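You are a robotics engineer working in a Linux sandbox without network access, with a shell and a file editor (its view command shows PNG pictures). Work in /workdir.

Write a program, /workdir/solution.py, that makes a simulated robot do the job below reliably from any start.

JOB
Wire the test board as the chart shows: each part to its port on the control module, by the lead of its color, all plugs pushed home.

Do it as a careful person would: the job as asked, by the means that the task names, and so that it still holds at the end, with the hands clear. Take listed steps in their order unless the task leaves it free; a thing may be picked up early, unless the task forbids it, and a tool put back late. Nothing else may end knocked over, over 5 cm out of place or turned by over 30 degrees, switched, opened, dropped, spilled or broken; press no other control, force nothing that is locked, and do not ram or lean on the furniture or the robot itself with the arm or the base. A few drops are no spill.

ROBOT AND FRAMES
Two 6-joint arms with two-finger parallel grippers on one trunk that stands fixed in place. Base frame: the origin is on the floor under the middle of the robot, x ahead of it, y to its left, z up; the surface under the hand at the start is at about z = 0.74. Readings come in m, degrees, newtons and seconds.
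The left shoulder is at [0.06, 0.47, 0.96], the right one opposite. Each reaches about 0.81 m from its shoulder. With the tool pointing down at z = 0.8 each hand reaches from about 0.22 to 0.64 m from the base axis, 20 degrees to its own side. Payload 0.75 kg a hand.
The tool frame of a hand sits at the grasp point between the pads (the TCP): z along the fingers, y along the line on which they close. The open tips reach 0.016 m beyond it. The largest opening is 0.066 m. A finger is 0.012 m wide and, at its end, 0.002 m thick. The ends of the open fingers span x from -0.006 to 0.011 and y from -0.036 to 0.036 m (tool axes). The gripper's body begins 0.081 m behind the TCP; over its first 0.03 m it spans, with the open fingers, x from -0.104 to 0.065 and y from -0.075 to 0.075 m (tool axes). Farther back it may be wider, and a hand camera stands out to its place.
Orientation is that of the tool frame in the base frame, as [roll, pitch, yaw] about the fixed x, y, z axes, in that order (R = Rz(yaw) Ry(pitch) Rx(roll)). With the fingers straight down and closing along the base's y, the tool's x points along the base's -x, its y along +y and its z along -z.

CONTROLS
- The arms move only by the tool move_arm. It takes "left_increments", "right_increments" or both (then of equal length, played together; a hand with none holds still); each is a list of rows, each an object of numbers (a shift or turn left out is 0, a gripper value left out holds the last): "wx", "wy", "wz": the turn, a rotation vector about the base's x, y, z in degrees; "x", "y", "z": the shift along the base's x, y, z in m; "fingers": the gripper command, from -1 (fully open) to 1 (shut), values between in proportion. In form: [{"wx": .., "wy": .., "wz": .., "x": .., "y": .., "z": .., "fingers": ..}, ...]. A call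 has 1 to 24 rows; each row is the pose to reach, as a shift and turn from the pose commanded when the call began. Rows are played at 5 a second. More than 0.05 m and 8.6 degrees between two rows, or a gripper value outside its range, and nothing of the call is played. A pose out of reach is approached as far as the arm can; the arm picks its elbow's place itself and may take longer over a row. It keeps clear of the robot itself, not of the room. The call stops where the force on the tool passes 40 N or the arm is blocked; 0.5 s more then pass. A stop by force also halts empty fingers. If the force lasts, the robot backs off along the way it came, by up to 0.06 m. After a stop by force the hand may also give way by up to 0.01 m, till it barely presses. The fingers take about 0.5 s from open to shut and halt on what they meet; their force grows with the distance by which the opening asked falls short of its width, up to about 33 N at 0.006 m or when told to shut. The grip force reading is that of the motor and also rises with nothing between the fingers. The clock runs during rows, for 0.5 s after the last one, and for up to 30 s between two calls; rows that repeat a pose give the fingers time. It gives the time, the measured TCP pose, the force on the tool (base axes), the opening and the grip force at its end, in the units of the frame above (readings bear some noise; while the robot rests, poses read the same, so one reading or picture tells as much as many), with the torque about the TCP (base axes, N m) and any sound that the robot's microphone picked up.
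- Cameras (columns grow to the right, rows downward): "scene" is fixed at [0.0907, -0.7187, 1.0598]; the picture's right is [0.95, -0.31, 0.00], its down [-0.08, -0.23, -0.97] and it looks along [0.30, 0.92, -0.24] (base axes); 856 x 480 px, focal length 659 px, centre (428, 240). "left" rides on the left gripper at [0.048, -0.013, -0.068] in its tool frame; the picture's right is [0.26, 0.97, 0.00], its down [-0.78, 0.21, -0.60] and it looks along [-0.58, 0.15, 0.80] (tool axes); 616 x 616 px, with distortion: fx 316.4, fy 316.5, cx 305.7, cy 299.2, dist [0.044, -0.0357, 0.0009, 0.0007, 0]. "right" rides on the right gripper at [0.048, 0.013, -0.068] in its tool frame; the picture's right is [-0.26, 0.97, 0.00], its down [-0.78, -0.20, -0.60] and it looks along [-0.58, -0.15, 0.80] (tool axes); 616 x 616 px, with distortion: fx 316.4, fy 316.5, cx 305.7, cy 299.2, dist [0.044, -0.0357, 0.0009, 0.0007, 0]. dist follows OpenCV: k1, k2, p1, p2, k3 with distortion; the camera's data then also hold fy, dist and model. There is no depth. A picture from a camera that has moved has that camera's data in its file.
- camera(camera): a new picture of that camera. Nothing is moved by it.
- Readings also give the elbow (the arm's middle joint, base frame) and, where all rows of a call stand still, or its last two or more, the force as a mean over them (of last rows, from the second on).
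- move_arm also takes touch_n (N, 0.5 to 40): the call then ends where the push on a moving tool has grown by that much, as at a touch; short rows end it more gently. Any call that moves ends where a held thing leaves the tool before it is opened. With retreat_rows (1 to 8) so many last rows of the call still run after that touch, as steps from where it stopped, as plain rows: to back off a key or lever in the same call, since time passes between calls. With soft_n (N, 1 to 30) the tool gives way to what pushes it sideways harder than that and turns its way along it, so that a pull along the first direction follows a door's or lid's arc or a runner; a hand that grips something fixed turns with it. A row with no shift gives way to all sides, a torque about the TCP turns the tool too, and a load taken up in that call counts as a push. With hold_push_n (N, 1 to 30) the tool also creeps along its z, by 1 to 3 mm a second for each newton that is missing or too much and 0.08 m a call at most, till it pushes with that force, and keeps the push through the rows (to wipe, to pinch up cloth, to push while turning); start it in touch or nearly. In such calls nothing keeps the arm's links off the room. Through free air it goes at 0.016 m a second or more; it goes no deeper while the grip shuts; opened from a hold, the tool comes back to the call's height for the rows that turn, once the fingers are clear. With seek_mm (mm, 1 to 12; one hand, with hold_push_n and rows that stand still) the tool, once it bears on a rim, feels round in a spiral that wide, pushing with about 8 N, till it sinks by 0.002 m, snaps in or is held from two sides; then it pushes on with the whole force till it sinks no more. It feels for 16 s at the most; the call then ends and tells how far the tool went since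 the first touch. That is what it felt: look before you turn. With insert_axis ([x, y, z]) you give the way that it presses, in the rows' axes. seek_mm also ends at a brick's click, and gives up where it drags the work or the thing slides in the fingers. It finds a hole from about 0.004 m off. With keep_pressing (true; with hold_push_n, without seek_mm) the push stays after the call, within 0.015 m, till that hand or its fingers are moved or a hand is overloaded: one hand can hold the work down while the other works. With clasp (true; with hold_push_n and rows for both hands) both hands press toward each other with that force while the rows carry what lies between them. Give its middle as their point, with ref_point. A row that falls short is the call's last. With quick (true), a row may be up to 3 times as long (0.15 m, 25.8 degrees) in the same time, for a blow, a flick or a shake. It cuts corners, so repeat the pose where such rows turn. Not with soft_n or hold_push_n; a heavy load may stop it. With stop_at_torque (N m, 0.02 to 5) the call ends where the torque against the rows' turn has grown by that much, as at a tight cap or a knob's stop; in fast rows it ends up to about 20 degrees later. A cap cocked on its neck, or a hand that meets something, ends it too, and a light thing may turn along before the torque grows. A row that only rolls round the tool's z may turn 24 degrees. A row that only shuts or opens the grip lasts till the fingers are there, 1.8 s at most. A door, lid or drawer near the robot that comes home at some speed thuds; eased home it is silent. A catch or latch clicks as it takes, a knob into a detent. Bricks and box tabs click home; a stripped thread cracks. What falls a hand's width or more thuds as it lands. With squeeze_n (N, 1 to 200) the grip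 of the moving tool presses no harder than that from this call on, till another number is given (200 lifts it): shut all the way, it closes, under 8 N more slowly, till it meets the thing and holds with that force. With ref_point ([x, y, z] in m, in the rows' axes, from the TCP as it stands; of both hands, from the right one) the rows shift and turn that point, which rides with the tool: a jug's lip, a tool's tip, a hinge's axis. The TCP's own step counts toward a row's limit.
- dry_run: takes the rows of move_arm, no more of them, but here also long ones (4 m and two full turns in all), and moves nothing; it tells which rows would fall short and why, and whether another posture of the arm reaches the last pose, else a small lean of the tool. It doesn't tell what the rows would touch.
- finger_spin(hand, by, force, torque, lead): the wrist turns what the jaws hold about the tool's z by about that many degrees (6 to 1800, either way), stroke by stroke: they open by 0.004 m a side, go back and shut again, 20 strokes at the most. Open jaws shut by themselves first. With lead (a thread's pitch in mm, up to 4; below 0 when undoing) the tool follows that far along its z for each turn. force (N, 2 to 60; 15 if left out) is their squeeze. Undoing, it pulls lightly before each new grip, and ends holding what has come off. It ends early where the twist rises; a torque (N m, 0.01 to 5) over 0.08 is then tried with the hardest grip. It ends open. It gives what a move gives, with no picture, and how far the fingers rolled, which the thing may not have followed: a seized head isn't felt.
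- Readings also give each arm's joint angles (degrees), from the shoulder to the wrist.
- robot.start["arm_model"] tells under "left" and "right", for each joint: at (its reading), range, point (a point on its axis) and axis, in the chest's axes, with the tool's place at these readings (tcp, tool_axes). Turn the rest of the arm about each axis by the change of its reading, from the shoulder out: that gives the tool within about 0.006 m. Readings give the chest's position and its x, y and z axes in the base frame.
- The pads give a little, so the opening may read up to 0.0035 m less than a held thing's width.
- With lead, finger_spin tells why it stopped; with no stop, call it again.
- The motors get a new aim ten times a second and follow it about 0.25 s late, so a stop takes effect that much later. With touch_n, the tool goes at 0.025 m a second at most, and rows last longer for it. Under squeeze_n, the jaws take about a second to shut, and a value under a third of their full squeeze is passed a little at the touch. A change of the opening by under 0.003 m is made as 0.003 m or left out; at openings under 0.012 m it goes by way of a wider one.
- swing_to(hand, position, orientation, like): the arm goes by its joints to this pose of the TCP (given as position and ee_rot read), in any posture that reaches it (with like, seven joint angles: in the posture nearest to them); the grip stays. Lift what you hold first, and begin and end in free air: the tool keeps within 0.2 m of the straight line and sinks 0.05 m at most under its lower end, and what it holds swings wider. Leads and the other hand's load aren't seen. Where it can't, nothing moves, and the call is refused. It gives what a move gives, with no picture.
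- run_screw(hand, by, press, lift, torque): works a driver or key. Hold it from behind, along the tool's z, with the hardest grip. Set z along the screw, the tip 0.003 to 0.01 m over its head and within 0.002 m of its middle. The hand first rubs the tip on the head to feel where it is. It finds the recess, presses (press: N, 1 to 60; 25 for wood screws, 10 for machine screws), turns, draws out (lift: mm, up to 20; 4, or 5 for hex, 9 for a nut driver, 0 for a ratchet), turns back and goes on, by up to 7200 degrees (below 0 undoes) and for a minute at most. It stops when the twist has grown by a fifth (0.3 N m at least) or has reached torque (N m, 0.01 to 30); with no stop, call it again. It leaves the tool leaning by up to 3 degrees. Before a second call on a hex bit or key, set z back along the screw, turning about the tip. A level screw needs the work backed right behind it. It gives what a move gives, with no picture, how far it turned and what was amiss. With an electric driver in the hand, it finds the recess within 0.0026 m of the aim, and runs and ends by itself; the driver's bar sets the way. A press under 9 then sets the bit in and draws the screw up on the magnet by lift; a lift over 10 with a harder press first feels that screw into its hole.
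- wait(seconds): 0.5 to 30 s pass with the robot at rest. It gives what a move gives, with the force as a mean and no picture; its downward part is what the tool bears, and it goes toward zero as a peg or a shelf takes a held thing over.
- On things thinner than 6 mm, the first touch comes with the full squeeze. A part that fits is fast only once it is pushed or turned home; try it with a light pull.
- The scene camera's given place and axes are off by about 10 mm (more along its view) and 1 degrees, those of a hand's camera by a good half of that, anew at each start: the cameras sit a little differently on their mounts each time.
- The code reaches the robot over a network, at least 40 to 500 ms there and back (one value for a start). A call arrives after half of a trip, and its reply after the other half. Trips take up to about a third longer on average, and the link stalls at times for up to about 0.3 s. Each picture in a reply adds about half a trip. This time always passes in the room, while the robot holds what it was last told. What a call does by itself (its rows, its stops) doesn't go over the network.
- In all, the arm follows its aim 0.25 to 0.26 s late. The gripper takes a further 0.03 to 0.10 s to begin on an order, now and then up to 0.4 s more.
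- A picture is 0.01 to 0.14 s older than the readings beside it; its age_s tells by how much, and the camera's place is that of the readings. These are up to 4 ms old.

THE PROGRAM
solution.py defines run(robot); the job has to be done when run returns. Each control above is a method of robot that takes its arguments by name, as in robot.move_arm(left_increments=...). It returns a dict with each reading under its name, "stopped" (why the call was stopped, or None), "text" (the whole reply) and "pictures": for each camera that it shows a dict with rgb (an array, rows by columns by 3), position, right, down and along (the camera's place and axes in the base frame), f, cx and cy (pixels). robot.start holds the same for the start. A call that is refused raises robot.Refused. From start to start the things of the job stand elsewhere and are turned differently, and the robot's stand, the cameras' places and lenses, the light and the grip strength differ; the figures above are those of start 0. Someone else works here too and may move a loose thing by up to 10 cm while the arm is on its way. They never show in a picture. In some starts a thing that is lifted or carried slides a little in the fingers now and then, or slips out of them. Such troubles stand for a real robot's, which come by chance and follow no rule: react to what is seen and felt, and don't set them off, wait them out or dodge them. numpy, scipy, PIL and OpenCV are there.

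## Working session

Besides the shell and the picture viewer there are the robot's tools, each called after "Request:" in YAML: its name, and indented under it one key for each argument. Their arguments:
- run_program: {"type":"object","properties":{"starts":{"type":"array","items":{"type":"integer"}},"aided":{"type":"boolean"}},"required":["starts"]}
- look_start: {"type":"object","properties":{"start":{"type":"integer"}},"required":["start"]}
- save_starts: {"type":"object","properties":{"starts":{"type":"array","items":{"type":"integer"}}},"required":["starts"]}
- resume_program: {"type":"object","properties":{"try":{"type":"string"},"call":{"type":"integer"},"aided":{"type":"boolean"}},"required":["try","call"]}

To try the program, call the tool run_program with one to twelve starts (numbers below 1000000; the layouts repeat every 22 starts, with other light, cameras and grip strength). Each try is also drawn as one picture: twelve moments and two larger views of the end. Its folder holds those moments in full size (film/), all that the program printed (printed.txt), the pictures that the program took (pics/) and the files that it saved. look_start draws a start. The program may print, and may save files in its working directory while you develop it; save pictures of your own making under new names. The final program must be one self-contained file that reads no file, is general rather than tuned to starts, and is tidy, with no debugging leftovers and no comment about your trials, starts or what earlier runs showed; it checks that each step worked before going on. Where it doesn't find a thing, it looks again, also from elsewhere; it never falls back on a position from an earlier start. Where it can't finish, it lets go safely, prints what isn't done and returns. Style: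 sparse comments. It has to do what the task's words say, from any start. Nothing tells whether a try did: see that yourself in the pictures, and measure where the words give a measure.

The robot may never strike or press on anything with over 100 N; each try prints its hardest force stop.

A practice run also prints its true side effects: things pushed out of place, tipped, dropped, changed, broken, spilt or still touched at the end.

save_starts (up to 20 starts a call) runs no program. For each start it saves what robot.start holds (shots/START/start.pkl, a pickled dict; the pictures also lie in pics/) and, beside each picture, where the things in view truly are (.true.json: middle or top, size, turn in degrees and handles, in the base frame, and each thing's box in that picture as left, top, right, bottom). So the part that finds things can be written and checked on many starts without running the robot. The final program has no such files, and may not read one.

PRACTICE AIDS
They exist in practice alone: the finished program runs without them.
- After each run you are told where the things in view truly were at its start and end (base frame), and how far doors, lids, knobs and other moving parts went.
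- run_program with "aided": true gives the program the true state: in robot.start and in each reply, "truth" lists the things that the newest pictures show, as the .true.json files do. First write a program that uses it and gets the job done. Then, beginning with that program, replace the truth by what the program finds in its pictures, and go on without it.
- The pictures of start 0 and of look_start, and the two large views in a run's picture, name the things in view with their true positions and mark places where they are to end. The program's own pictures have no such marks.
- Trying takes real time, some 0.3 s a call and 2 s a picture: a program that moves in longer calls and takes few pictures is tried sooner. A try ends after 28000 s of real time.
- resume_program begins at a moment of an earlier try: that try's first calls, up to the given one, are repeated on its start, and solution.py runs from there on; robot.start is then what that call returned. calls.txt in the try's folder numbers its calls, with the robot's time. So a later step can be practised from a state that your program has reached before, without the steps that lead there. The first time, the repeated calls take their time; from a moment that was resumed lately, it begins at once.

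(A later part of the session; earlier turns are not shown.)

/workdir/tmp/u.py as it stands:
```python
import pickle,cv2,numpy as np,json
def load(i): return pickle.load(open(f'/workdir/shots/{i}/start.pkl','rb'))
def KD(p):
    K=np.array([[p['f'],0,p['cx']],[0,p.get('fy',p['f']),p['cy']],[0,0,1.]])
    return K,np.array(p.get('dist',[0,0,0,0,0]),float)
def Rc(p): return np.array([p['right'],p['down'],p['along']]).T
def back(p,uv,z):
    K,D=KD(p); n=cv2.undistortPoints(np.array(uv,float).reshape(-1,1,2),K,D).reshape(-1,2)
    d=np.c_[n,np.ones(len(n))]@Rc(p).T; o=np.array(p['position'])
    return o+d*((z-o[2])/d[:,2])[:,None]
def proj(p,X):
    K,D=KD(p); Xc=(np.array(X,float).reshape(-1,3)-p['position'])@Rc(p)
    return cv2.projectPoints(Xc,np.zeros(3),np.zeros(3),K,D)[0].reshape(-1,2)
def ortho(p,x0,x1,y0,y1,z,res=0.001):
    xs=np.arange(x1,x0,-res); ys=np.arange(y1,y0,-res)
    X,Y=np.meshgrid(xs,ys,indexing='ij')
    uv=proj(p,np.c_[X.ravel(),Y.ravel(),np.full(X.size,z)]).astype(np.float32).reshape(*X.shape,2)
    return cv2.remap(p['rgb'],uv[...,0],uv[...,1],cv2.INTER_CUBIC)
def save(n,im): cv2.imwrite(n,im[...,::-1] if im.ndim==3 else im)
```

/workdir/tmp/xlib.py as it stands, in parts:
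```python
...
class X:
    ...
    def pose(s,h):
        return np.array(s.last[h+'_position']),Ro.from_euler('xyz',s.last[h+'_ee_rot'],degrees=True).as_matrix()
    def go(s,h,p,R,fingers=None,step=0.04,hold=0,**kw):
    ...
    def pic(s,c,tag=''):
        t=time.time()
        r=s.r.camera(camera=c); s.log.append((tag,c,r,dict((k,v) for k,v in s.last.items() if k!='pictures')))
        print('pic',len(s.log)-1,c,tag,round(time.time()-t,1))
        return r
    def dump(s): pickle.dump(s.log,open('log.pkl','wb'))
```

```bash
cd /workdir; cat > tmp/kin.py <<'E'
import numpy as np
from scipy.spatial.transform import Rotation as Ro
DOWN=np.diag([-1.,1,-1])
def rz(a): return Ro.from_euler('z',a,degrees=True).as_matrix()
def ry(a): return Ro.from_euler('y',a,degrees=True).as_matrix()
def rx(a): return Ro.from_euler('x',a,degrees=True).as_matrix()
def ori(yaw,tilt): return rz(yaw)@ry(-tilt)@DOWN
SH={'left':np.array([.06,.47,.96]),'right':np.array([.06,-.47,.96])}
L1,L2,L3=.3059,.3,.2
def ik(h,p,R):
    d=np.array(p)-L3*R[:,2]-SH[h]; r=np.hypot(d[0],d[1]); D=np.linalg.norm(d)
    if D>L1+L2-1e-4: return None
    q1=np.degrees(np.arctan2(d[1],d[0]))
    up=np.degrees(np.arctan2(d[2],r)+np.arccos((L1**2+D*D-L2**2)/(2*L1*D)))
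    bend=180-np.degrees(np.arccos((L1**2+L2**2-D*D)/(2*L1*L2)))
    M=(rz(q1)@ry(bend-up)).T@R
    z=M[:,2]
    q5=np.degrees(np.arccos(z[0])); q4=np.degrees(np.arctan2(z[1],-z[2]))
    N=(rx(q4)@ry(q5)).T@M
    q6=np.degrees(np.arctan2(N[2,1],N[1,1]))
    return np.array([q1,90-up-11.31,bend+11.31,q4,q5,q6]),D
if __name__=='__main__':
    import pickle
    L=pickle.load(open('/workdir/runs/004_start0/log.pkl','rb'))
    for i in (0,2,3,4,6,9,12,13,18,23,27):
        h=L[i][1]; r=L[i][3]
        q=ik(h,r[h+'_position'],Ro.from_euler('xyz',r[h+'_ee_rot'],degrees=True).as_matrix())
        print(h,np.round(q[0],1),round(q[1],3),r[h+'_joint angles'])
    for t in (20,30,40):
      for hd in (0,90,-90):
        print('left tilt',t,'heading',hd,' wrist pitch (cols y=-0.2..0.5)')
        for x in (0.22,0.28,0.34,0.42,0.5,0.55):
            s=''
            for y in np.arange(-0.2,0.51,0.05):
                q=ik('left',[x,y,0.757 if x<0.5 else 0.785],ori(hd,t))
                s+='   .    ' if q is None else f'{q[0][4]:3.0f}/{q[0][2]:3.0f} '
            print(x,s)
E
python3 tmp/kin.py
```

```text
right [ 58.   19.2 103.1 -56.5  45.7  94.6] 0.422 [57.9, 19.4, 0.0, 102.9, -56.3, 45.7, 94.4]
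right [ 63.4  52.3  52.3 -46.3  60.4  80.7] 0.568 [63.4, 52.5, 0.0, 52.1, -46.2, 60.4, 80.6]
right [ 60.2  34.   84.8 -45.7  29.2  63.8] 0.486 [60.2, 34.2, 0.0, 84.6, -45.5, 29.3, 63.5]
right [ 42.6  11.  121.4 -51.4   6.   56.8] 0.347 [42.6, 11.1, 0.0, 121.3, -51.4, 6.1, 56.7]
right [ 68.   66.9  15.5 -44.5  92.6  81.2] 0.605 [68.0, 67.2, 0.0, 15.1, -44.5, 92.8, 81.0]
left [-38.   -2.  133.3  70.8  27.8 -97. ] 0.294 [38.0, -1.9, 0.0, 133.1, -70.6, 27.8, 96.8]
left [-57.4  33.9  87.7  56.5  46.2 -93.5] 0.476 [57.4, 34.0, 0.0, 87.5, -56.3, 46.3, 93.3]
left [-45.5  11.3 122.1  74.6  11.6 -85.5] 0.344 [45.5, 11.4, 0.0, 122.0, -74.1, 11.6, 85.0]
left [ -67.3   -3.4  154.5   51.1   59.  -151.3] 0.191 [67.2, -3.3, 0.0, 154.5, -51.2, 58.9, 151.2]
left [-26.5  11.1 129.8  31.9  20.2 -55.4] 0.31 [26.5, 11.3, 0.0, 129.7, -32.0, 20.3, 55.5]
left [-50.7  39.5  88.1  29.6  40.4 -71.7] 0.475 [50.7, 39.7, 0.0, 87.9, -29.4, 40.5, 71.6]
left tilt 20 heading 0  wrist pitch (cols y=-0.2..0.5)
0.22    .       .     69/ 47  57/ 70  49/ 87  42/101  36/113  31/125  25/135  21/145  18/154  17/162  19/169  24/173  23/173 
0.28    .       .     71/ 38  58/ 64  49/ 82  42/ 96  35/109  29/120  24/130  19/139  15/147  13/154  12/159  13/162  13/162 
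0.34    .       .       .     60/ 55  50/ 75  43/ 89  36/102  30/113  24/122  19/131  14/138  10/144   7/148   5/150   5/150 
0.42    .       .       .     69/ 32  55/ 59  46/ 76  39/ 89  32/100  27/109  21/117  16/124  12/129   8/132   5/134   5/133 
0.5    .       .       .       .     71/ 28  57/ 56  48/ 71  41/ 83  36/ 93  31/100  27/106  23/111  21/114  19/115  19/115 
0.55    .       .       .       .       .     67/ 33  55/ 56  47/ 70  41/ 80  36/ 88  32/ 94  29/ 99  26/102  25/103  26/103 
left tilt 20 heading 90  wrist pitch (cols y=-0.2..0.5)
0.22    .       .       .       .     86/ 55  75/ 75  67/ 90  60/103  54/115  48/125  42/135  37/143  32/150  27/156  23/160 
0.28    .       .       .       .     91/ 44  79/ 67  70/ 83  63/ 96  57/108  51/118  45/126  40/134  36/140  31/145  28/148 
0.34    .       .       .       .       .     84/ 55  75/ 73  67/ 87  60/ 98  55/108  49/117  45/124  40/129  36/133  33/136 
0.42    .       .       .       .       .       .     84/ 52  74/ 69  67/ 82  61/ 92  56/100  51/107  47/112  43/116  40/118 
0.5    .       .       .       .       .       .       .     90/ 40  80/ 59  73/ 71  68/ 80  63/ 87  59/ 92  56/ 96  53/ 98 
0.55    .       .       .       .       .       .       .       .     92/ 32  82/ 52  75/ 63  70/ 71  66/ 77  62/ 81  59/ 83 
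left tilt 20 heading -90  wrist pitch (cols y=-0.2..0.5)
0.22    .     51/ 48  40/ 71  32/ 87  25/100  20/112  16/123  14/132  13/141  15/149  17/155  19/159  21/161  24/159  28/155 
0.28    .     59/ 34  45/ 62  37/ 79  30/ 93  26/105  22/115  20/124  19/132  19/139  21/144  23/147  25/149  28/148  32/144 
0.34    .       .     53/ 48  43/ 69  37/ 83  32/ 95  28/106  26/114  25/122  25/128  26/132  28/135  30/136  33/135  37/133 
0.42    .       .       .     56/ 46  47/ 65  42/ 79  38/ 90  36/ 98  34/105  34/111  35/115  36/117  38/118  41/118  44/115 
0.5    .       .       .       .     68/ 32  58/ 55  53/ 68  50/ 78  48/ 85  48/ 91  48/ 95  49/ 97  51/ 98  53/ 97  56/ 95 
0.55    .       .       .       .       .     74/ 22  63/ 48  59/ 60  56/ 69  55/ 76  55/ 80  56/ 82  57/ 83  60/ 83  63/ 80 
left tilt 30 heading 0  wrist pitch (cols y=-0.2..0.5)
0.22    .       .     68/ 49  58/ 71  51/ 88  45/102  40/115  35/126  32/137  29/147  28/156  31/165  39/173  53/178  50/177 
0.28    .       .     68/ 43  57/ 68  49/ 85  43/ 99  37/111  32/122  29/133  26/142  25/151  27/158  31/164  34/167  34/167 
0.34    .       .     71/ 29  57/ 60  48/ 79  41/ 93  35/105  30/116  26/126  23/135  21/143  21/149  22/154  24/156  23/156 
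0.42    .       .       .     60/ 44  49/ 66  41/ 82  35/ 94  29/105  24/115  19/123  16/129  14/135  12/138  12/140  12/140 
0.5    .       .       .       .     58/ 45  47/ 65  40/ 79  33/ 90  27/100  22/107  17/114  12/118   7/121   4/123   4/123 
0.55    .       .       .       .       .     53/ 49  43/ 66  36/ 79  30/ 88  25/ 96  20/102  15/107  11/110   9/111  10/111 
left tilt 30 heading 90  wrist pitch (cols y=-0.2..0.5)
0.22    .       .       .       .    104/ 35  90/ 63  80/ 81  72/ 95  65/108  59/119  53/129  47/138  41/146  36/152  33/157 
0.28    .       .       .       .       .     94/ 53  83/ 73  75/ 88  68/100  62/111  56/121  50/129  45/136  40/142  36/146 
0.34    .       .       .       .       .    101/ 36  88/ 62  79/ 78  72/ 91  65/102  59/111  54/119  49/126  45/131  41/134 
0.42    .       .       .       .       .       .     99/ 35  87/ 59  78/ 74  71/ 86  65/ 95  60/103  55/109  51/113  47/117 
0.5    .       .       .       .       .       .       .       .     91/ 48  83/ 64  76/ 74  71/ 83  66/ 89  61/ 94  57/ 97 
0.55    .       .       .       .       .       .       .       .       .     92/ 41  83/ 56  77/ 66  72/ 74  67/ 79  63/ 82 
left tilt 30 heading -90  wrist pitch (cols y=-0.2..0.5)
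0.22  46/ 35  33/ 63  24/ 81  18/ 95  15/108  13/119  15/129  18/138  22/146  25/152  28/157  30/160  31/160  33/156  37/151 
0.28    .     39/ 53  30/ 73  24/ 88  21/100  19/111  19/121  21/129  23/136  26/142  29/146  31/148  34/148  37/145  41/141 
0.34    .     49/ 36  38/ 62  31/ 78  27/ 91  25/102  25/111  25/119  27/126  29/131  32/134  35/136  38/136  41/134  45/130 
0.42    .       .     53/ 35  43/ 59  38/ 74  35/ 86  34/ 95  34/103  34/109  36/113  38/117  41/118  44/118  48/116  52/113 
0.5    .       .       .       .     54/ 48  49/ 64  47/ 74  46/ 83  46/ 89  47/ 94  49/ 97  52/ 98  55/ 98  58/ 96  62/ 93 
0.55    .       .       .       .       .     60/ 41  56/ 56  54/ 66  54/ 74  54/ 79  56/ 82  58/ 83  61/ 83  64/ 81  68/ 78 
left tilt 40 heading 0  wrist pitch (cols y=-0.2..0.5)
0.22    .       .     70/ 49  61/ 72  55/ 88  50/102  46/115  43/126  41/137  40/147  40/157  44/166  56/174  88/180  80/179 
0.28    .       .     68/ 45  58/ 69  52/ 86  47/100  43/113  40/124  38/134  37/144  39/153  43/161  52/167  61/171  59/171 
0.34    .       .     67/ 36  56/ 64  49/ 81  44/ 96  40/108  36/119  34/129  33/138  35/146  38/153  42/158  45/161  44/160 
0.42    .       .       .     56/ 50  47/ 71  41/ 86  36/ 98  32/109  29/119  28/127  27/134  28/139  29/143  30/145  30/145 
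0.5    .       .       .       .     51/ 54  42/ 72  36/ 85  31/ 96  26/105  22/113  19/119  16/124  15/128  14/129  14/129 
0.55    .       .       .       .     56/ 35  44/ 59  37/ 74  31/ 86  25/ 95  20/103  16/109  12/113   9/116   8/118   8/118 
left tilt 40 heading 90  wrist pitch (cols y=-0.2..0.5)
0.22    .       .       .       .       .    105/ 49  93/ 71  84/ 87  77/100  70/112  63/123  57/132  51/141  45/148  41/154 
0.28    .       .       .       .       .    111/ 35  96/ 62  87/ 79  79/ 93  72/105  66/115  60/124  54/132  49/138  45/143 
0.34    .       .       .       .       .       .    102/ 49  91/ 69  83/ 83  76/ 95  69/106  63/114  58/121  53/127  49/132 
0.42    .       .       .       .       .       .       .    100/ 47  89/ 66  82/ 79  75/ 89  69/ 98  64/105  59/111  55/114 
0.5    .       .       .       .       .       .       .       .    104/ 34  93/ 55  85/ 68  79/ 78  73/ 86  68/ 91  64/ 95 
0.55    .       .       .       .       .       .       .       .       .    104/ 25  92/ 49  85/ 61  79/ 70  73/ 76  69/ 80 
left tilt 40 heading -90  wrist pitch (cols y=-0.2..0.5)
0.22  27/ 53  18/ 73  14/ 89  14/102  17/114  22/124  26/133  31/142  36/149  39/155  41/158  40/159  40/157  42/153  46/147 
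0.28  35/ 40  25/ 65  20/ 82  19/ 95  20/106  23/116  27/125  31/133  34/139  37/144  39/147  41/148  43/146  46/143  50/137 
0.34    .     33/ 52  27/ 71  25/ 85  25/ 97  27/107  29/115  32/122  35/128  38/132  41/135  43/135  46/134  50/131  54/126 
0.42    .       .     40/ 50  35/ 68  33/ 81  34/ 91  35/ 99  37/106  39/111  42/115  45/117  48/118  52/116  56/114  60/110 
0.5    .       .       .     52/ 38  47/ 57  45/ 70  45/ 79  46/ 86  48/ 92  50/ 95  53/ 97  57/ 98  60/ 97  65/ 94  69/ 90 
0.55    .       .       .       .     59/ 30  54/ 51  52/ 62  53/ 71  54/ 77  56/ 80  59/ 83  62/ 83  65/ 82  70/ 79  74/ 75 
```

```bash
cd /workdir; cat tmp/xlib.py > solution.py; cat >> solution.py <<'E'
def run(robot):
    x=X(robot)
    x.go('left',[0.332,0.396,0.86],ori(87,20),fingers=0,hold=2); x.pic('left')
    x.go('left',[0.332,0.388,0.78],ori(87,20),hold=2); x.pic('left')
    r=x.go('left',[0.332,0.388,0.74],ori(87,20),step=0.01,touch_n=8); x.pic('left'); print(r['text'])
    p,R=x.pose('left'); x.cmd['left']=(p,R)
    x.go('left',p+[0,0,0.002],R,hold=1)
    x.go('left',p+[0,0,0.002],R,fingers=1,hold=4); x.pic('left')
    x.go('left',p+[0,0,0.08],R,hold=1); x.pic('left')
    x.go('left',[0.42,0.25,0.83],ori(0,20),hold=2); x.pic('left'); x.pic('scene')
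    x.go('left',[0.44,0.25,0.79],ori(0,20),hold=2); x.pic('left')
    x.go('left',[0.465,0.25,0.79],ori(0,20),hold=2); x.pic('left')
    x.go('left',[0.45,0.10,0.79],ori(0,20),hold=2); x.pic('left')
    x.go('left',[0.465,0.10,0.79],ori(0,20),hold=2); x.pic('left'); x.pic('scene')
    x.dump()
E
```

```text
(no output)
```

Request:
run_program:
  starts: [0]
  aided: true

```text
start 0: the program ran to its end; ended at 30 s after 23 calls; force stops 0; side effects: red lead a is still touched; picture: runs/005_start0/film.png
truly, at the start (base frame, m): yellow lead middle [0.215, 0.031, 0.743]; yellow plug middle [0.212, 0.237, 0.748], turned 1.0 degrees; yellow plug middle [0.217, -0.175, 0.748], turned -179.0 degrees; red lead middle [0.318, 0.19, 0.743]; red plug middle [0.332, 0.396, 0.748], turned -3.0 degrees; red plug middle [0.308, -0.015, 0.748], turned 176.0 degrees; white lead middle [0.384, 0.036, 0.743]; white plug middle [0.42, 0.238, 0.748], turned -19.0 degrees; white plug middle [0.388, -0.168, 0.748], turned -176.0 degrees; blue lead middle [0.349, 0.033, 0.743]; blue plug middle [0.373, 0.237, 0.748], turned 0.0 degrees; blue plug middle [0.33, -0.172, 0.748], turned 179.0 degrees; green lead middle [0.407, 0.114, 0.743]; green plug middle [0.386, 0.319, 0.748], turned 6.0 degrees; green plug middle [0.428, -0.091, 0.748], turned -174.0 degrees; thumb nut middle [0.51, 0.591, 0.864], turned -90.0 degrees
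truly, at the end (base frame, m): yellow lead middle [0.215, 0.031, 0.743]; yellow plug middle [0.212, 0.237, 0.748], turned 1.0 degrees; yellow plug middle [0.217, -0.175, 0.748], turned -179.0 degrees; red lead middle [0.307, 0.084, 0.752]; red plug middle [0.469, 0.109, 0.773], turned -85.0 degrees; red plug middle [0.31, -0.044, 0.748], turned -131.0 degrees; white lead middle [0.384, 0.036, 0.743]; white plug middle [0.42, 0.238, 0.748], turned -19.0 degrees; white plug middle [0.388, -0.168, 0.748], turned -176.0 degrees; blue lead middle [0.349, 0.033, 0.743]; blue plug middle [0.373, 0.237, 0.748], turned 0.0 degrees; blue plug middle [0.33, -0.172, 0.748], turned 179.0 degrees; green lead middle [0.407, 0.114, 0.743]; green plug middle [0.386, 0.319, 0.748], turned 6.0 degrees; green plug middle [0.428, -0.091, 0.748], turned -174.0 degrees; wiring chart middle [0.736, 0.022, 0.873], turned -86.0 degrees
 0.74 ] err mm [-3.5  0.9 16.6] deg [ 1.5  0.3 -0.1] F [-1.7, -0.8, 6.0] stop stopped in row 5 (left hand): the force on the tool changed by as much as was asked; the commanded pose now lies on the row's line, as far along as the tool got t 9.0 op 0.0328 0.0 pics [] real 1.8
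pic 2 left  0.9
t: 9.0
left_position: [0.3285, 0.3889, 0.7566]
left_ee_rot: [179.6, 21.5, -93.2]
left_ft_force: [-1.7, -0.8, 6.0]
left_ft_torque: [-0.12, -0.2, -0.06]
left_opening: 0.0328
left_finger_force: 0.0
left_joint angles: [30.1, 23.5, 0.0, 130.2, -29.7, 40.7, 142.1]
left_elbow: [0.211, 0.3832, 1.211]
right_position: [0.3442, -0.0761, 1.0017]
right_ee_rot: [-179.0, -0.5, -179.7]
right_ft_force: [-1.0, 0.0, 0.0]
right_ft_torque: [0.14, -0.01, 0.0]
right_opening: 0.0661
right_finger_force: 0.0
right_joint angles: [54.3, 27.0, 0.0, 62.7, -0.1, 91.3, 54.0]
right_elbow: [0.1709, -0.316, 1.1998]
left joints allow a turn about the tool's z of: [310.0, -30.0]
chest position: [-0.0001, -0.0001, 0.9601]
chest axes: [[1.0, 0.0, 0.0001], [0.0, 1.0, 0.0001], [-0.0001, -0.0001, 1.0]]
stopped in row 5 (left hand): the force on the tool changed by as much as was asked; the commanded pose now lies on the row's line, as far along as the tool got
go left [0.3285 0.3889 0.7586] err mm [-0.3  0.  -1.7] deg [ 0.   0.4 -0.3] F [-1.6, 1.5, -1.5] stop None t 10.8 op 0.0329 0.1 pics [] real 1.1
go left [0.3285 0.3889 0.7586] err mm [ 0.   0.  -1.5] deg [ 0.   0.3 -0.3] F [0.0, -1.4, -0.3] stop None t 13.1 op 0.0169 32.7 pics [] real 2.1
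pic 3 left  1.2
go left [0.3285 0.3889 0.8366] err mm [-2.9  0.3 -4.1] deg [ 0.2  0.7 -0. ] F [1.3, -0.1, -4.6] stop None t 15.1 op 0.0169 33.0 pics [] real 2.8
pic 4 left  1.2
go left [0.42 0.25 0.83] err mm [-1.8  2.  -3.8] deg [0.1 1.3 0.1] F [-4.0, 2.5, 1.4] stop None t 19.1 op 0.0167 33.4 pics [] real 6.1
pic 5 left  1.1
pic 6 scene  1.0
go left [0.44 0.25 0.79] err mm [-3.2  2.9 -3.1] deg [-0.   1.4  0. ] F [-3.1, 2.7, 2.3] stop None t 21.8 op 0.0167 32.9 pics [] real 2.8
pic 7 left  1.0
go left [0.465 0.25  0.79 ] err mm [-2.   1.7 -4. ] deg [-0.3  1.1  0.1] F [-4.3, 2.8, 0.8] stop None t 23.9 op 0.0167 33.5 pics [] real 2.6
pic 8 left  1.1
go left [0.45 0.1  0.79] err mm [-0.5  3.2 -3.9] deg [ 0.1  1.  -0.5] F [-4.5, 5.2, 1.9] stop None t 26.5 op 0.0167 32.9 pics [] real 3.9
pic 9 left  1.2
go left [0.465 0.1   0.79 ] err mm [-0.1  2.7 -4.2] deg [-0.1  1.1  0.1] F [-5.3, 5.5, 2.2] stop None t 28.5 op 0.0167 32.9 pics [] real 2.7
pic 10 left  1.1
pic 11 scene  1.1
```

```bash
cd /workdir; cat > tmp/a.py <<'E'
from u import *
L=pickle.load(open('/workdir/runs/005_start0/log.pkl','rb'))
ims=[L[i][2]['pictures'][L[i][1]]['rgb'] for i in (2,3,5,7,8,10)]
save('/workdir/tmp/z.png',np.vstack([np.hstack(ims[:3]),np.hstack(ims[3:])]))
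E
cd tmp; python3 a.py
```

```text
(no output)
```

View /workdir/tmp/z.png

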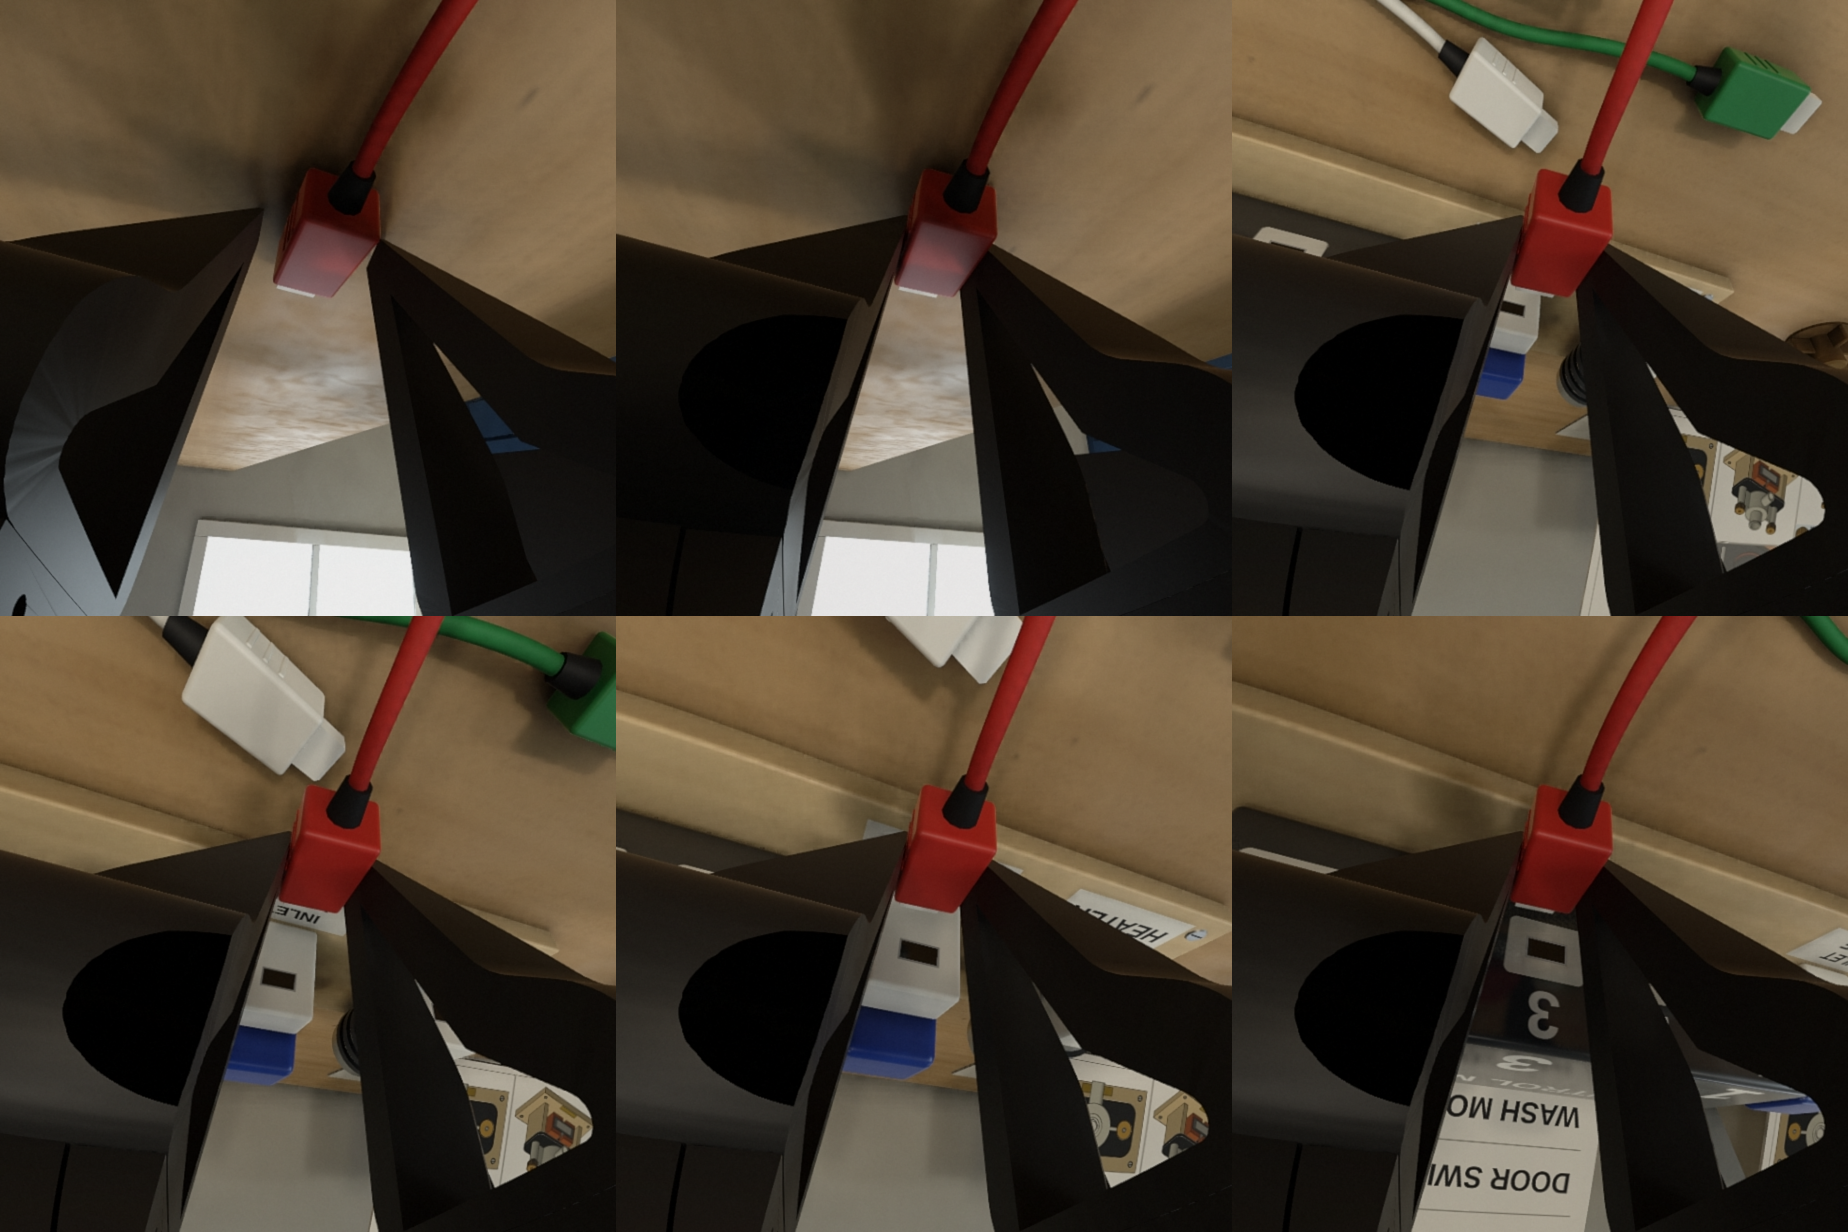

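View /workdir/runs/005_start0/film.png

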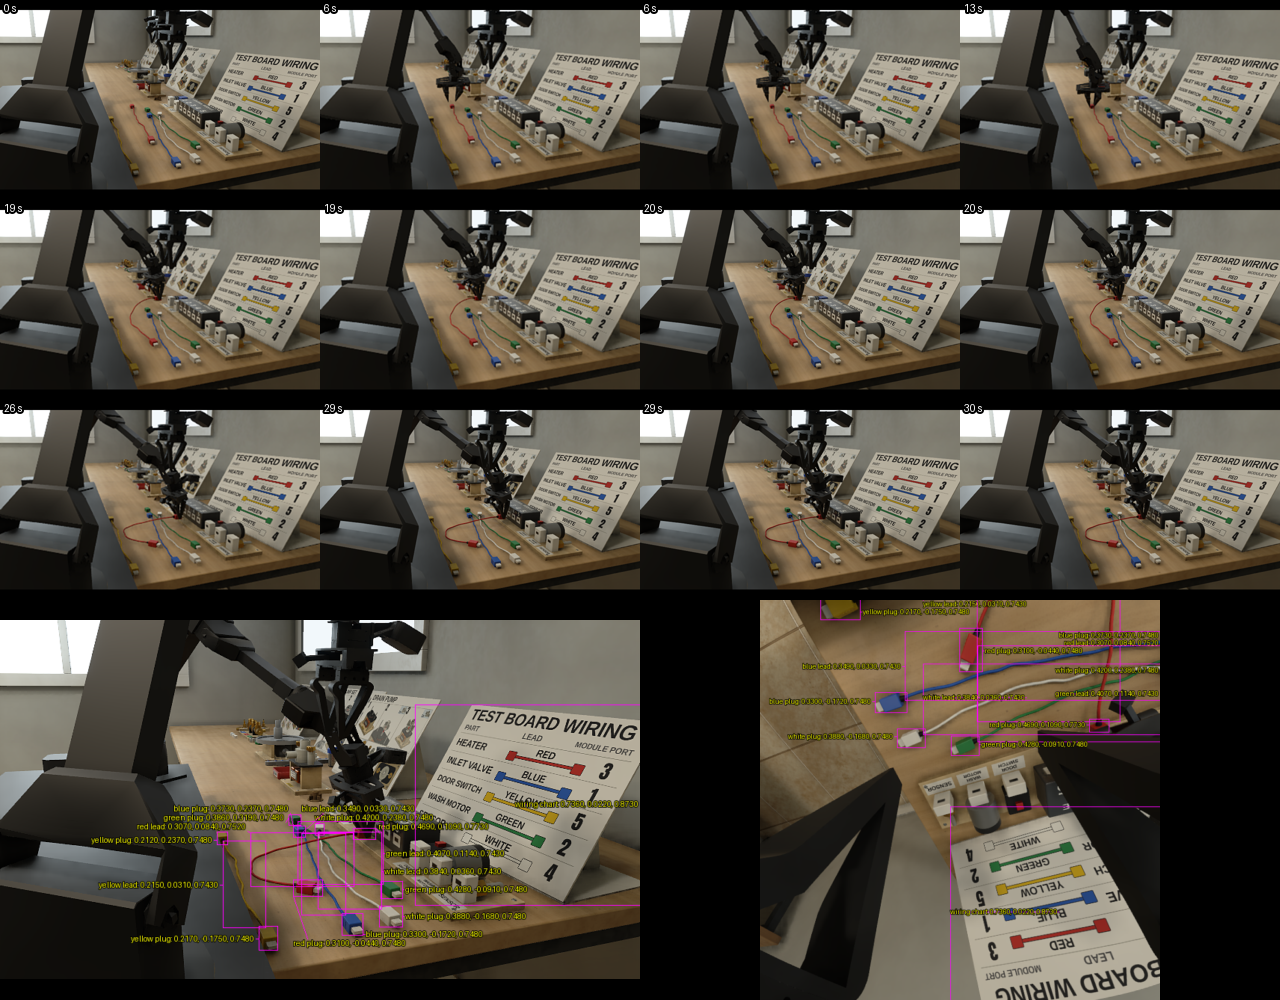

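```bash
cd /workdir
cat > tmp/a.py <<'E'
from u import *
L=pickle.load(open('/workdir/runs/004_start0/log.pkl','rb'))
def face(p,x,y0,y1,z0,z1,res=0.0003):
    ys=np.arange(y1,y0,-res); zs=np.arange(z1,z0,-res)
    Z,Y=np.meshgrid(zs,ys,indexing='ij')
    uv=proj(p,np.c_[np.full(Y.size,x),Y.ravel(),Z.ravel()]).astype(np.float32).reshape(*Y.shape,2)
    return cv2.remap(p['rgb'],uv[...,0],uv[...,1],cv2.INTER_CUBIC)
ims=[L[i][2]['pictures'][L[i][1]]['rgb'][:330][::-1,::-1] for i in (0,1,2,9,10,11,12,4,13)]
save('/workdir/tmp/z.png',np.vstack([np.hstack(ims[j*3:j*3+3]) for j in range(3)]))
E
cd tmp; python3 a.py
```

```text
(no output)
```

View /workdir/tmp/z.png

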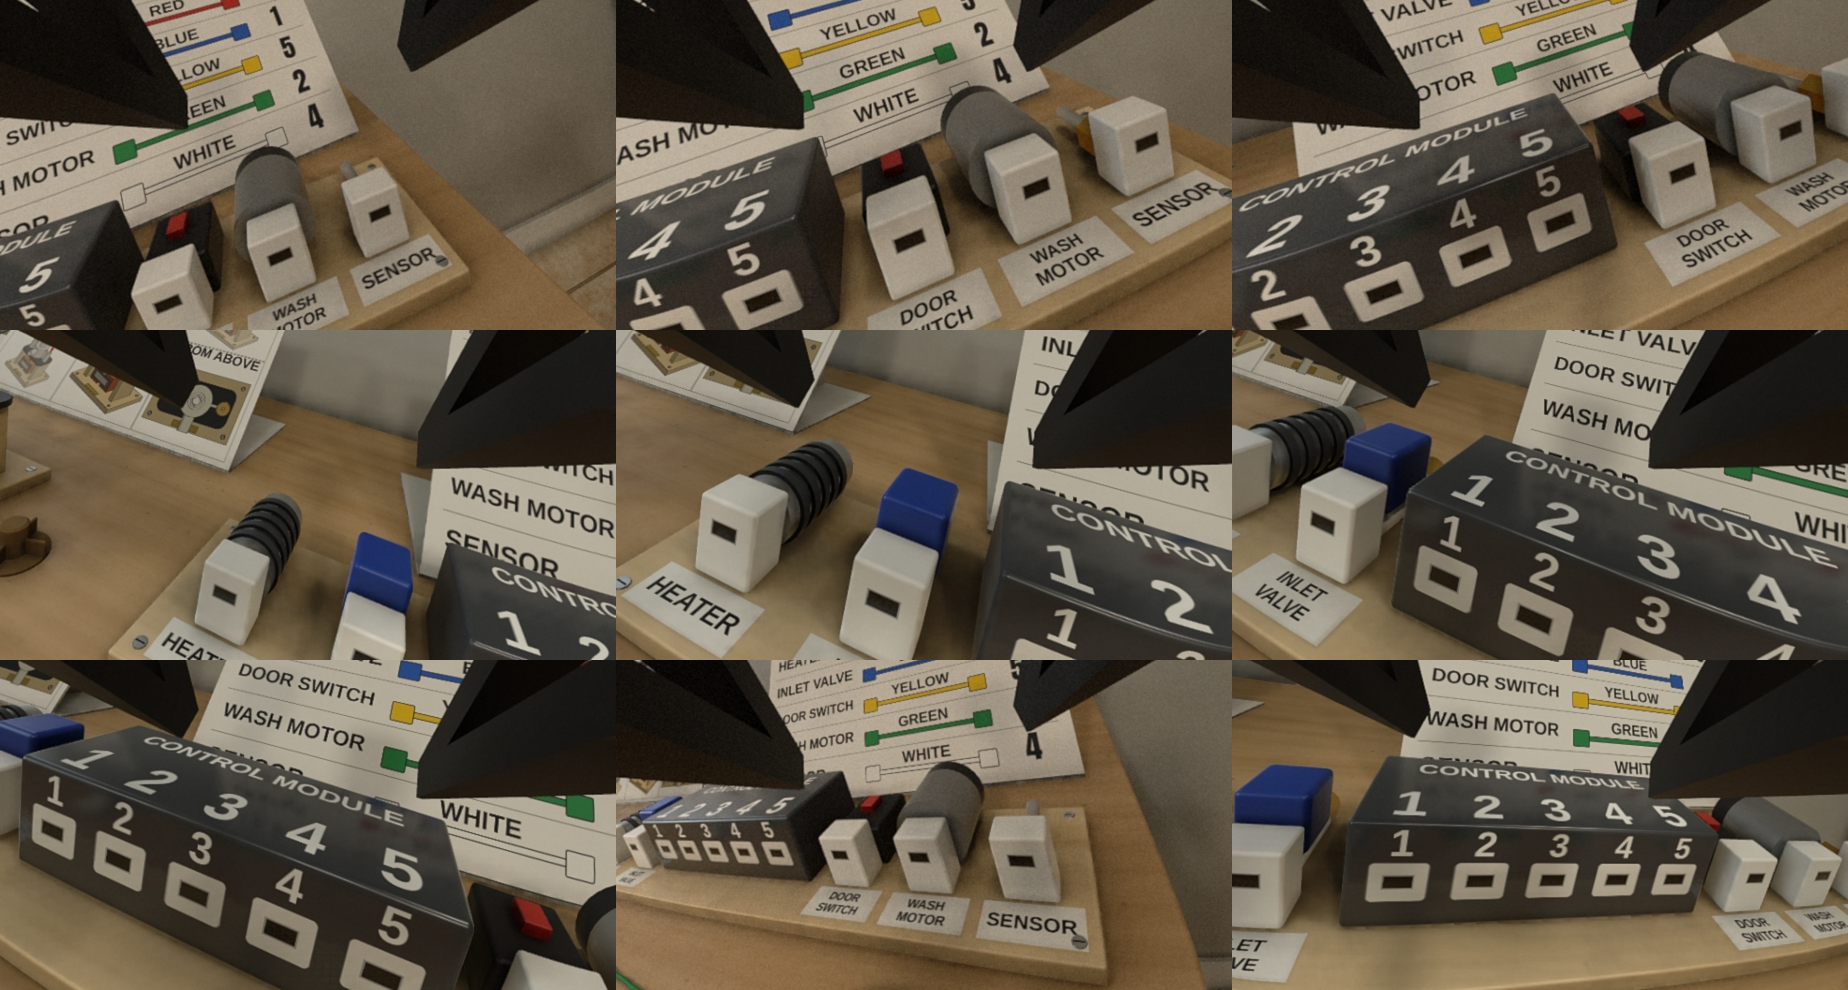

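```bash
cd /workdir; cat > tmp/a.py <<'E'
from u import *
L=pickle.load(open('/workdir/runs/004_start0/log.pkl','rb'))[:14]+pickle.load(open('/workdir/runs/003_start0/log.pkl','rb'))
P=[l[2]['pictures'][l[1]] for l in L]
def slots(p):
    g=cv2.GaussianBlur(p['rgb'].min(2),(0,0),.7); out=[]
    for th in (50,70):
        n,lab,st,ce=cv2.connectedComponentsWithStats((g<th).astype(np.uint8))
        for i in range(1,n):
            if not 40<st[i,4]<2500: continue
            m=(lab==i).astype(np.uint8); c=max(cv2.findContours(m,0,1)[0],key=len)
            if cv2.contourArea(c)<.93*cv2.contourArea(cv2.convexHull(c)): continue
            ring=cv2.dilate(m,np.ones((9,9)))-cv2.dilate(m,np.ones((5,5)))
            px=p['rgb'][ring>0].astype(float)
            if np.percentile(px.min(1),5)<th+5 or (px[:,2]/px[:,0]).mean()<.68: continue
            if np.median(p['rgb'][m>0].max(1))>70: continue
            if all(np.hypot(*(ce[i]-o))>4 for o in out): out.append(ce[i])
    return out
from collections import defaultdict
for i,p in enumerate(P):
    s=slots(p)
    if not s: continue
    X=back(p,s,0.778); X=X[(X[:,0]>.47)&(X[:,0]<.56)]
    print(i,L[i][1],np.round(X[np.argsort(X[:,1])][:,:2],3).tolist())
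E
cd tmp; python3 a.py
```

```text
0 right []
1 right [[0.527, -0.171], [0.516, -0.095], [0.507, -0.027], [0.498, 0.036]]
2 right [[0.527, -0.11], [0.517, -0.033], [0.508, 0.037], [0.503, 0.077], [0.498, 0.115], [0.493, 0.15]]
3 right [[0.526, -0.092], [0.515, -0.027], [0.505, 0.038], [0.499, 0.076], [0.493, 0.111], [0.488, 0.145], [0.483, 0.177], [0.475, 0.226]]
4 right [[0.504, -0.158], [0.495, -0.097], [0.486, -0.042], [0.478, 0.01]]
5 right [[0.533, 0.133]]
6 right [[0.527, -0.19], [0.513, -0.038], [0.506, 0.032]]
9 left [[0.486, 0.332]]
10 left [[0.48, 0.256], [0.489, 0.334]]
11 left [[0.481, 0.151], [0.485, 0.19], [0.493, 0.255]]
12 left [[0.48, 0.031], [0.484, 0.07], [0.489, 0.11], [0.494, 0.151], [0.499, 0.191]]
13 left [[0.474, 0.071], [0.479, 0.111], [0.483, 0.15], [0.488, 0.19], [0.496, 0.255]]
14 right []
15 right []
16 right [[0.508, -0.151]]
17 right [[0.496, -0.021]]
18 right [[0.514, -0.025], [0.5, 0.044]]
19 right [[0.507, 0.043], [0.499, 0.083]]
20 right [[0.507, 0.043], [0.499, 0.083]]
21 right []
22 right []
23 right []
29 left [[0.495, 0.253]]
30 left [[0.492, 0.147], [0.495, 0.189]]
31 left [[0.492, 0.067], [0.495, 0.109], [0.499, 0.151]]
32 left [[0.493, 0.028], [0.497, 0.07]]
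33 left []
```

```bash
cd /workdir; cat >> tmp/a.py <<'E'
print('----')
from scipy.optimize import least_squares
from scipy.spatial.transform import Rotation as Ro
ids={1:[9,8,7,6],2:[8,7,6,5,4,3],3:[8,7,6,5,4,3,2,1],4:[9,8,7,6],10:[1,0],11:[3,2,1],12:[6,5,4,3,2],13:[5,4,3,2,1],6:[9,7,6],18:[7,6],19:[6,5],30:[3,2],31:[5,4,3],32:[6,5],9:[0],29:[1],17:[7],16:[9]}
obs=[]
for i,k in ids.items():
    s=np.array(slots(P[i])); X=back(P[i],s,0.778); ok=(X[:,0]>.47)&(X[:,0]<.56); s=s[ok][np.argsort(X[ok][:,1])]
    obs.append((i,k,s))
def cam(i,d):
    p=dict(P[i]); R=Ro.from_rotvec(d[:3]).as_matrix()@Rc(p); p['right'],p['down'],p['along']=R.T; p['position']=p['position']+d[3:]; return p
def model(v):
    y=np.array([v[0],v[1],2*v[2],v[2],0,-v[2],-2*v[2],v[3],v[4],v[5]]); part=np.array([1,1,0,0,0,0,0,1,1,1])
    return np.c_[part*v[6],y,part*v[7]]@Ro.from_euler('z',v[11]).as_matrix().T+v[8:11]
def res(v):
    M=model(v); r=[]
    for j,(i,k,s) in enumerate(obs):
        d=v[12+6*j:18+6*j]; r+=list((proj(cam(i,d),M[k])-s).ravel()/.5)+list(d[:3]/.05)+list(d[3:]/.006)
    return np.array(r)
v0=np.r_[.22,.14,.038,-.14,-.21,-.28,0,0,.5,.11,.778,0,np.zeros(6*len(obs))]
r=least_squares(res,v0,loss='soft_l1'); print(np.round(r.x[:12],4),r.cost)
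C={}
for j,(i,k,s) in enumerate(obs):
    d=r.x[12+6*j:18+6*j]; print(i,np.round(np.degrees(d[:3]),1),np.round(d[3:]*1e3,1),np.round(np.abs(proj(cam(i,d),model(r.x)[k])-s).max(),2))
    p=cam(i,d); Rb=Ro.from_euler('z',r.x[11]).as_matrix()
    p['position']=Rb.T@(p['position']-r.x[8:11]); p['right'],p['down'],p['along']=(Rb.T@Rc(p)).T; C[i]=p
pickle.dump(C,open('cams0.pkl','wb'))
E
cd tmp; python3 a.py | sed -n '/----/,$p'
```

```text
----
[ 2.182e-01  1.408e-01  3.920e-02 -1.407e-01 -2.022e-01 -2.634e-01
  2.000e-04 -1.000e-04  4.897e-01  1.177e-01  7.814e-01  9.600e-03] 37.04913696900902
1 [ 5.1  2.  -1.4] [-4.2 -2.9 -0.1] 0.23
2 [ 5.4  1.6 -0.6] [-7.  -7.5  1.4] 0.34
3 [ 4.3  1.4 -2.6] [-12.1  -0.4   2.2] 4.32
4 [ 5.4  1.8 -1.7] [ 0.8  6.8 -4.2] 0.24
10 [-3.2 -2.5  4.4] [2.5 0.6 1.9] 0.03
11 [-2.7 -2.1  4.7] [3.7 2.4 0.7] 0.04
12 [-1.3 -1.7  6. ] [ 5.1 -0.5 -0.5] 0.16
13 [-1.  -0.7  6.1] [ 4.6 -7.1 -2. ] 0.26
6 [ 4.5  1.4 -0.5] [-2.2 -6.1  0.1] 0.16
18 [ 3.6  0.3 -3.8] [-4.5 -0.   1.3] 0.04
19 [ 3.7  0.2 -3.3] [-8.4 -1.1  2.3] 0.08
30 [-1.1 -0.3  3.2] [ 4.   3.9 -1.2] 0.04
31 [ 0.1 -0.2  5.5] [ 5.6 -0.6 -1.7] 0.22
32 [-1.3 -0.6  3. ] [ 3.6  6.6 -0.2] 0.05
9 [ 0.7 -0.7  0.4] [0.4 0.8 0.7] 0.0
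29 [ 0.6 -0.   1.2] [-0.2  2.6  0.1] 0.01
17 [-0.1 -0.1 -0.2] [ 0.2 -0.4  0.2] 0.0
16 [0.5 1.1 0.3] [-0.7  0.8 -1.6] 0.01
```

```bash
cd /workdir; cat > tmp/b.py <<'E'
from u import *
C=pickle.load(open('cams0.pkl','rb'))
def rect(p,kind,c,y1,y0,a1,a0,res=0.0002):
    ys=np.arange(y1,y0,-res); zs=np.arange(a1,a0,-res)
    Z,Y=np.meshgrid(zs,ys,indexing='ij')
    X=np.c_[np.full(Y.size,c),Y.ravel(),Z.ravel()] if kind=='x' else np.c_[Z.ravel(),Y.ravel(),np.full(Y.size,c)]
    uv=proj(p,X).astype(np.float32).reshape(*Y.shape,2)
    im=cv2.remap(p['rgb'],uv[...,0],uv[...,1],cv2.INTER_CUBIC); im=np.clip(im*1.4,0,255).astype(np.uint8)
    for y in np.arange(np.ceil(y0*100),y1*100):
        u=int((y1-y/100)/res); cv2.line(im,(u,0),(u,8),(255,255,0)); cv2.putText(im,str(int(y*10)),(u-10,20),0,.35,(255,255,0))
    for z in np.arange(np.ceil(a0*100),a1*100):
        v=int((a1-z/100)/res); cv2.line(im,(0,v),(8,v),(255,255,0)); cv2.putText(im,str(int(z*10)),(10,v+4),0,.35,(255,255,0))
    return im
a=np.hstack([rect(C[10],'x',0,.26,.12001,.035,-.045),rect(C[13],'x',0,.115,-.11499,.035,-.045)])
b=np.hstack([rect(C[2],'x',0,-.02,-.15999,.035,-.045),rect(C[4],'x',0,-.09,-.31999,.035,-.045)])
c=np.hstack([rect(C[11],'z',-.026,.25,.11001,.02,-.06),rect(C[4],'z',-.026,-.09,-.31999,.02,-.06)])
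save('z.png',np.vstack([a,b,c]))
E
cd tmp; python3 b.py
```

```text
(no output)
```

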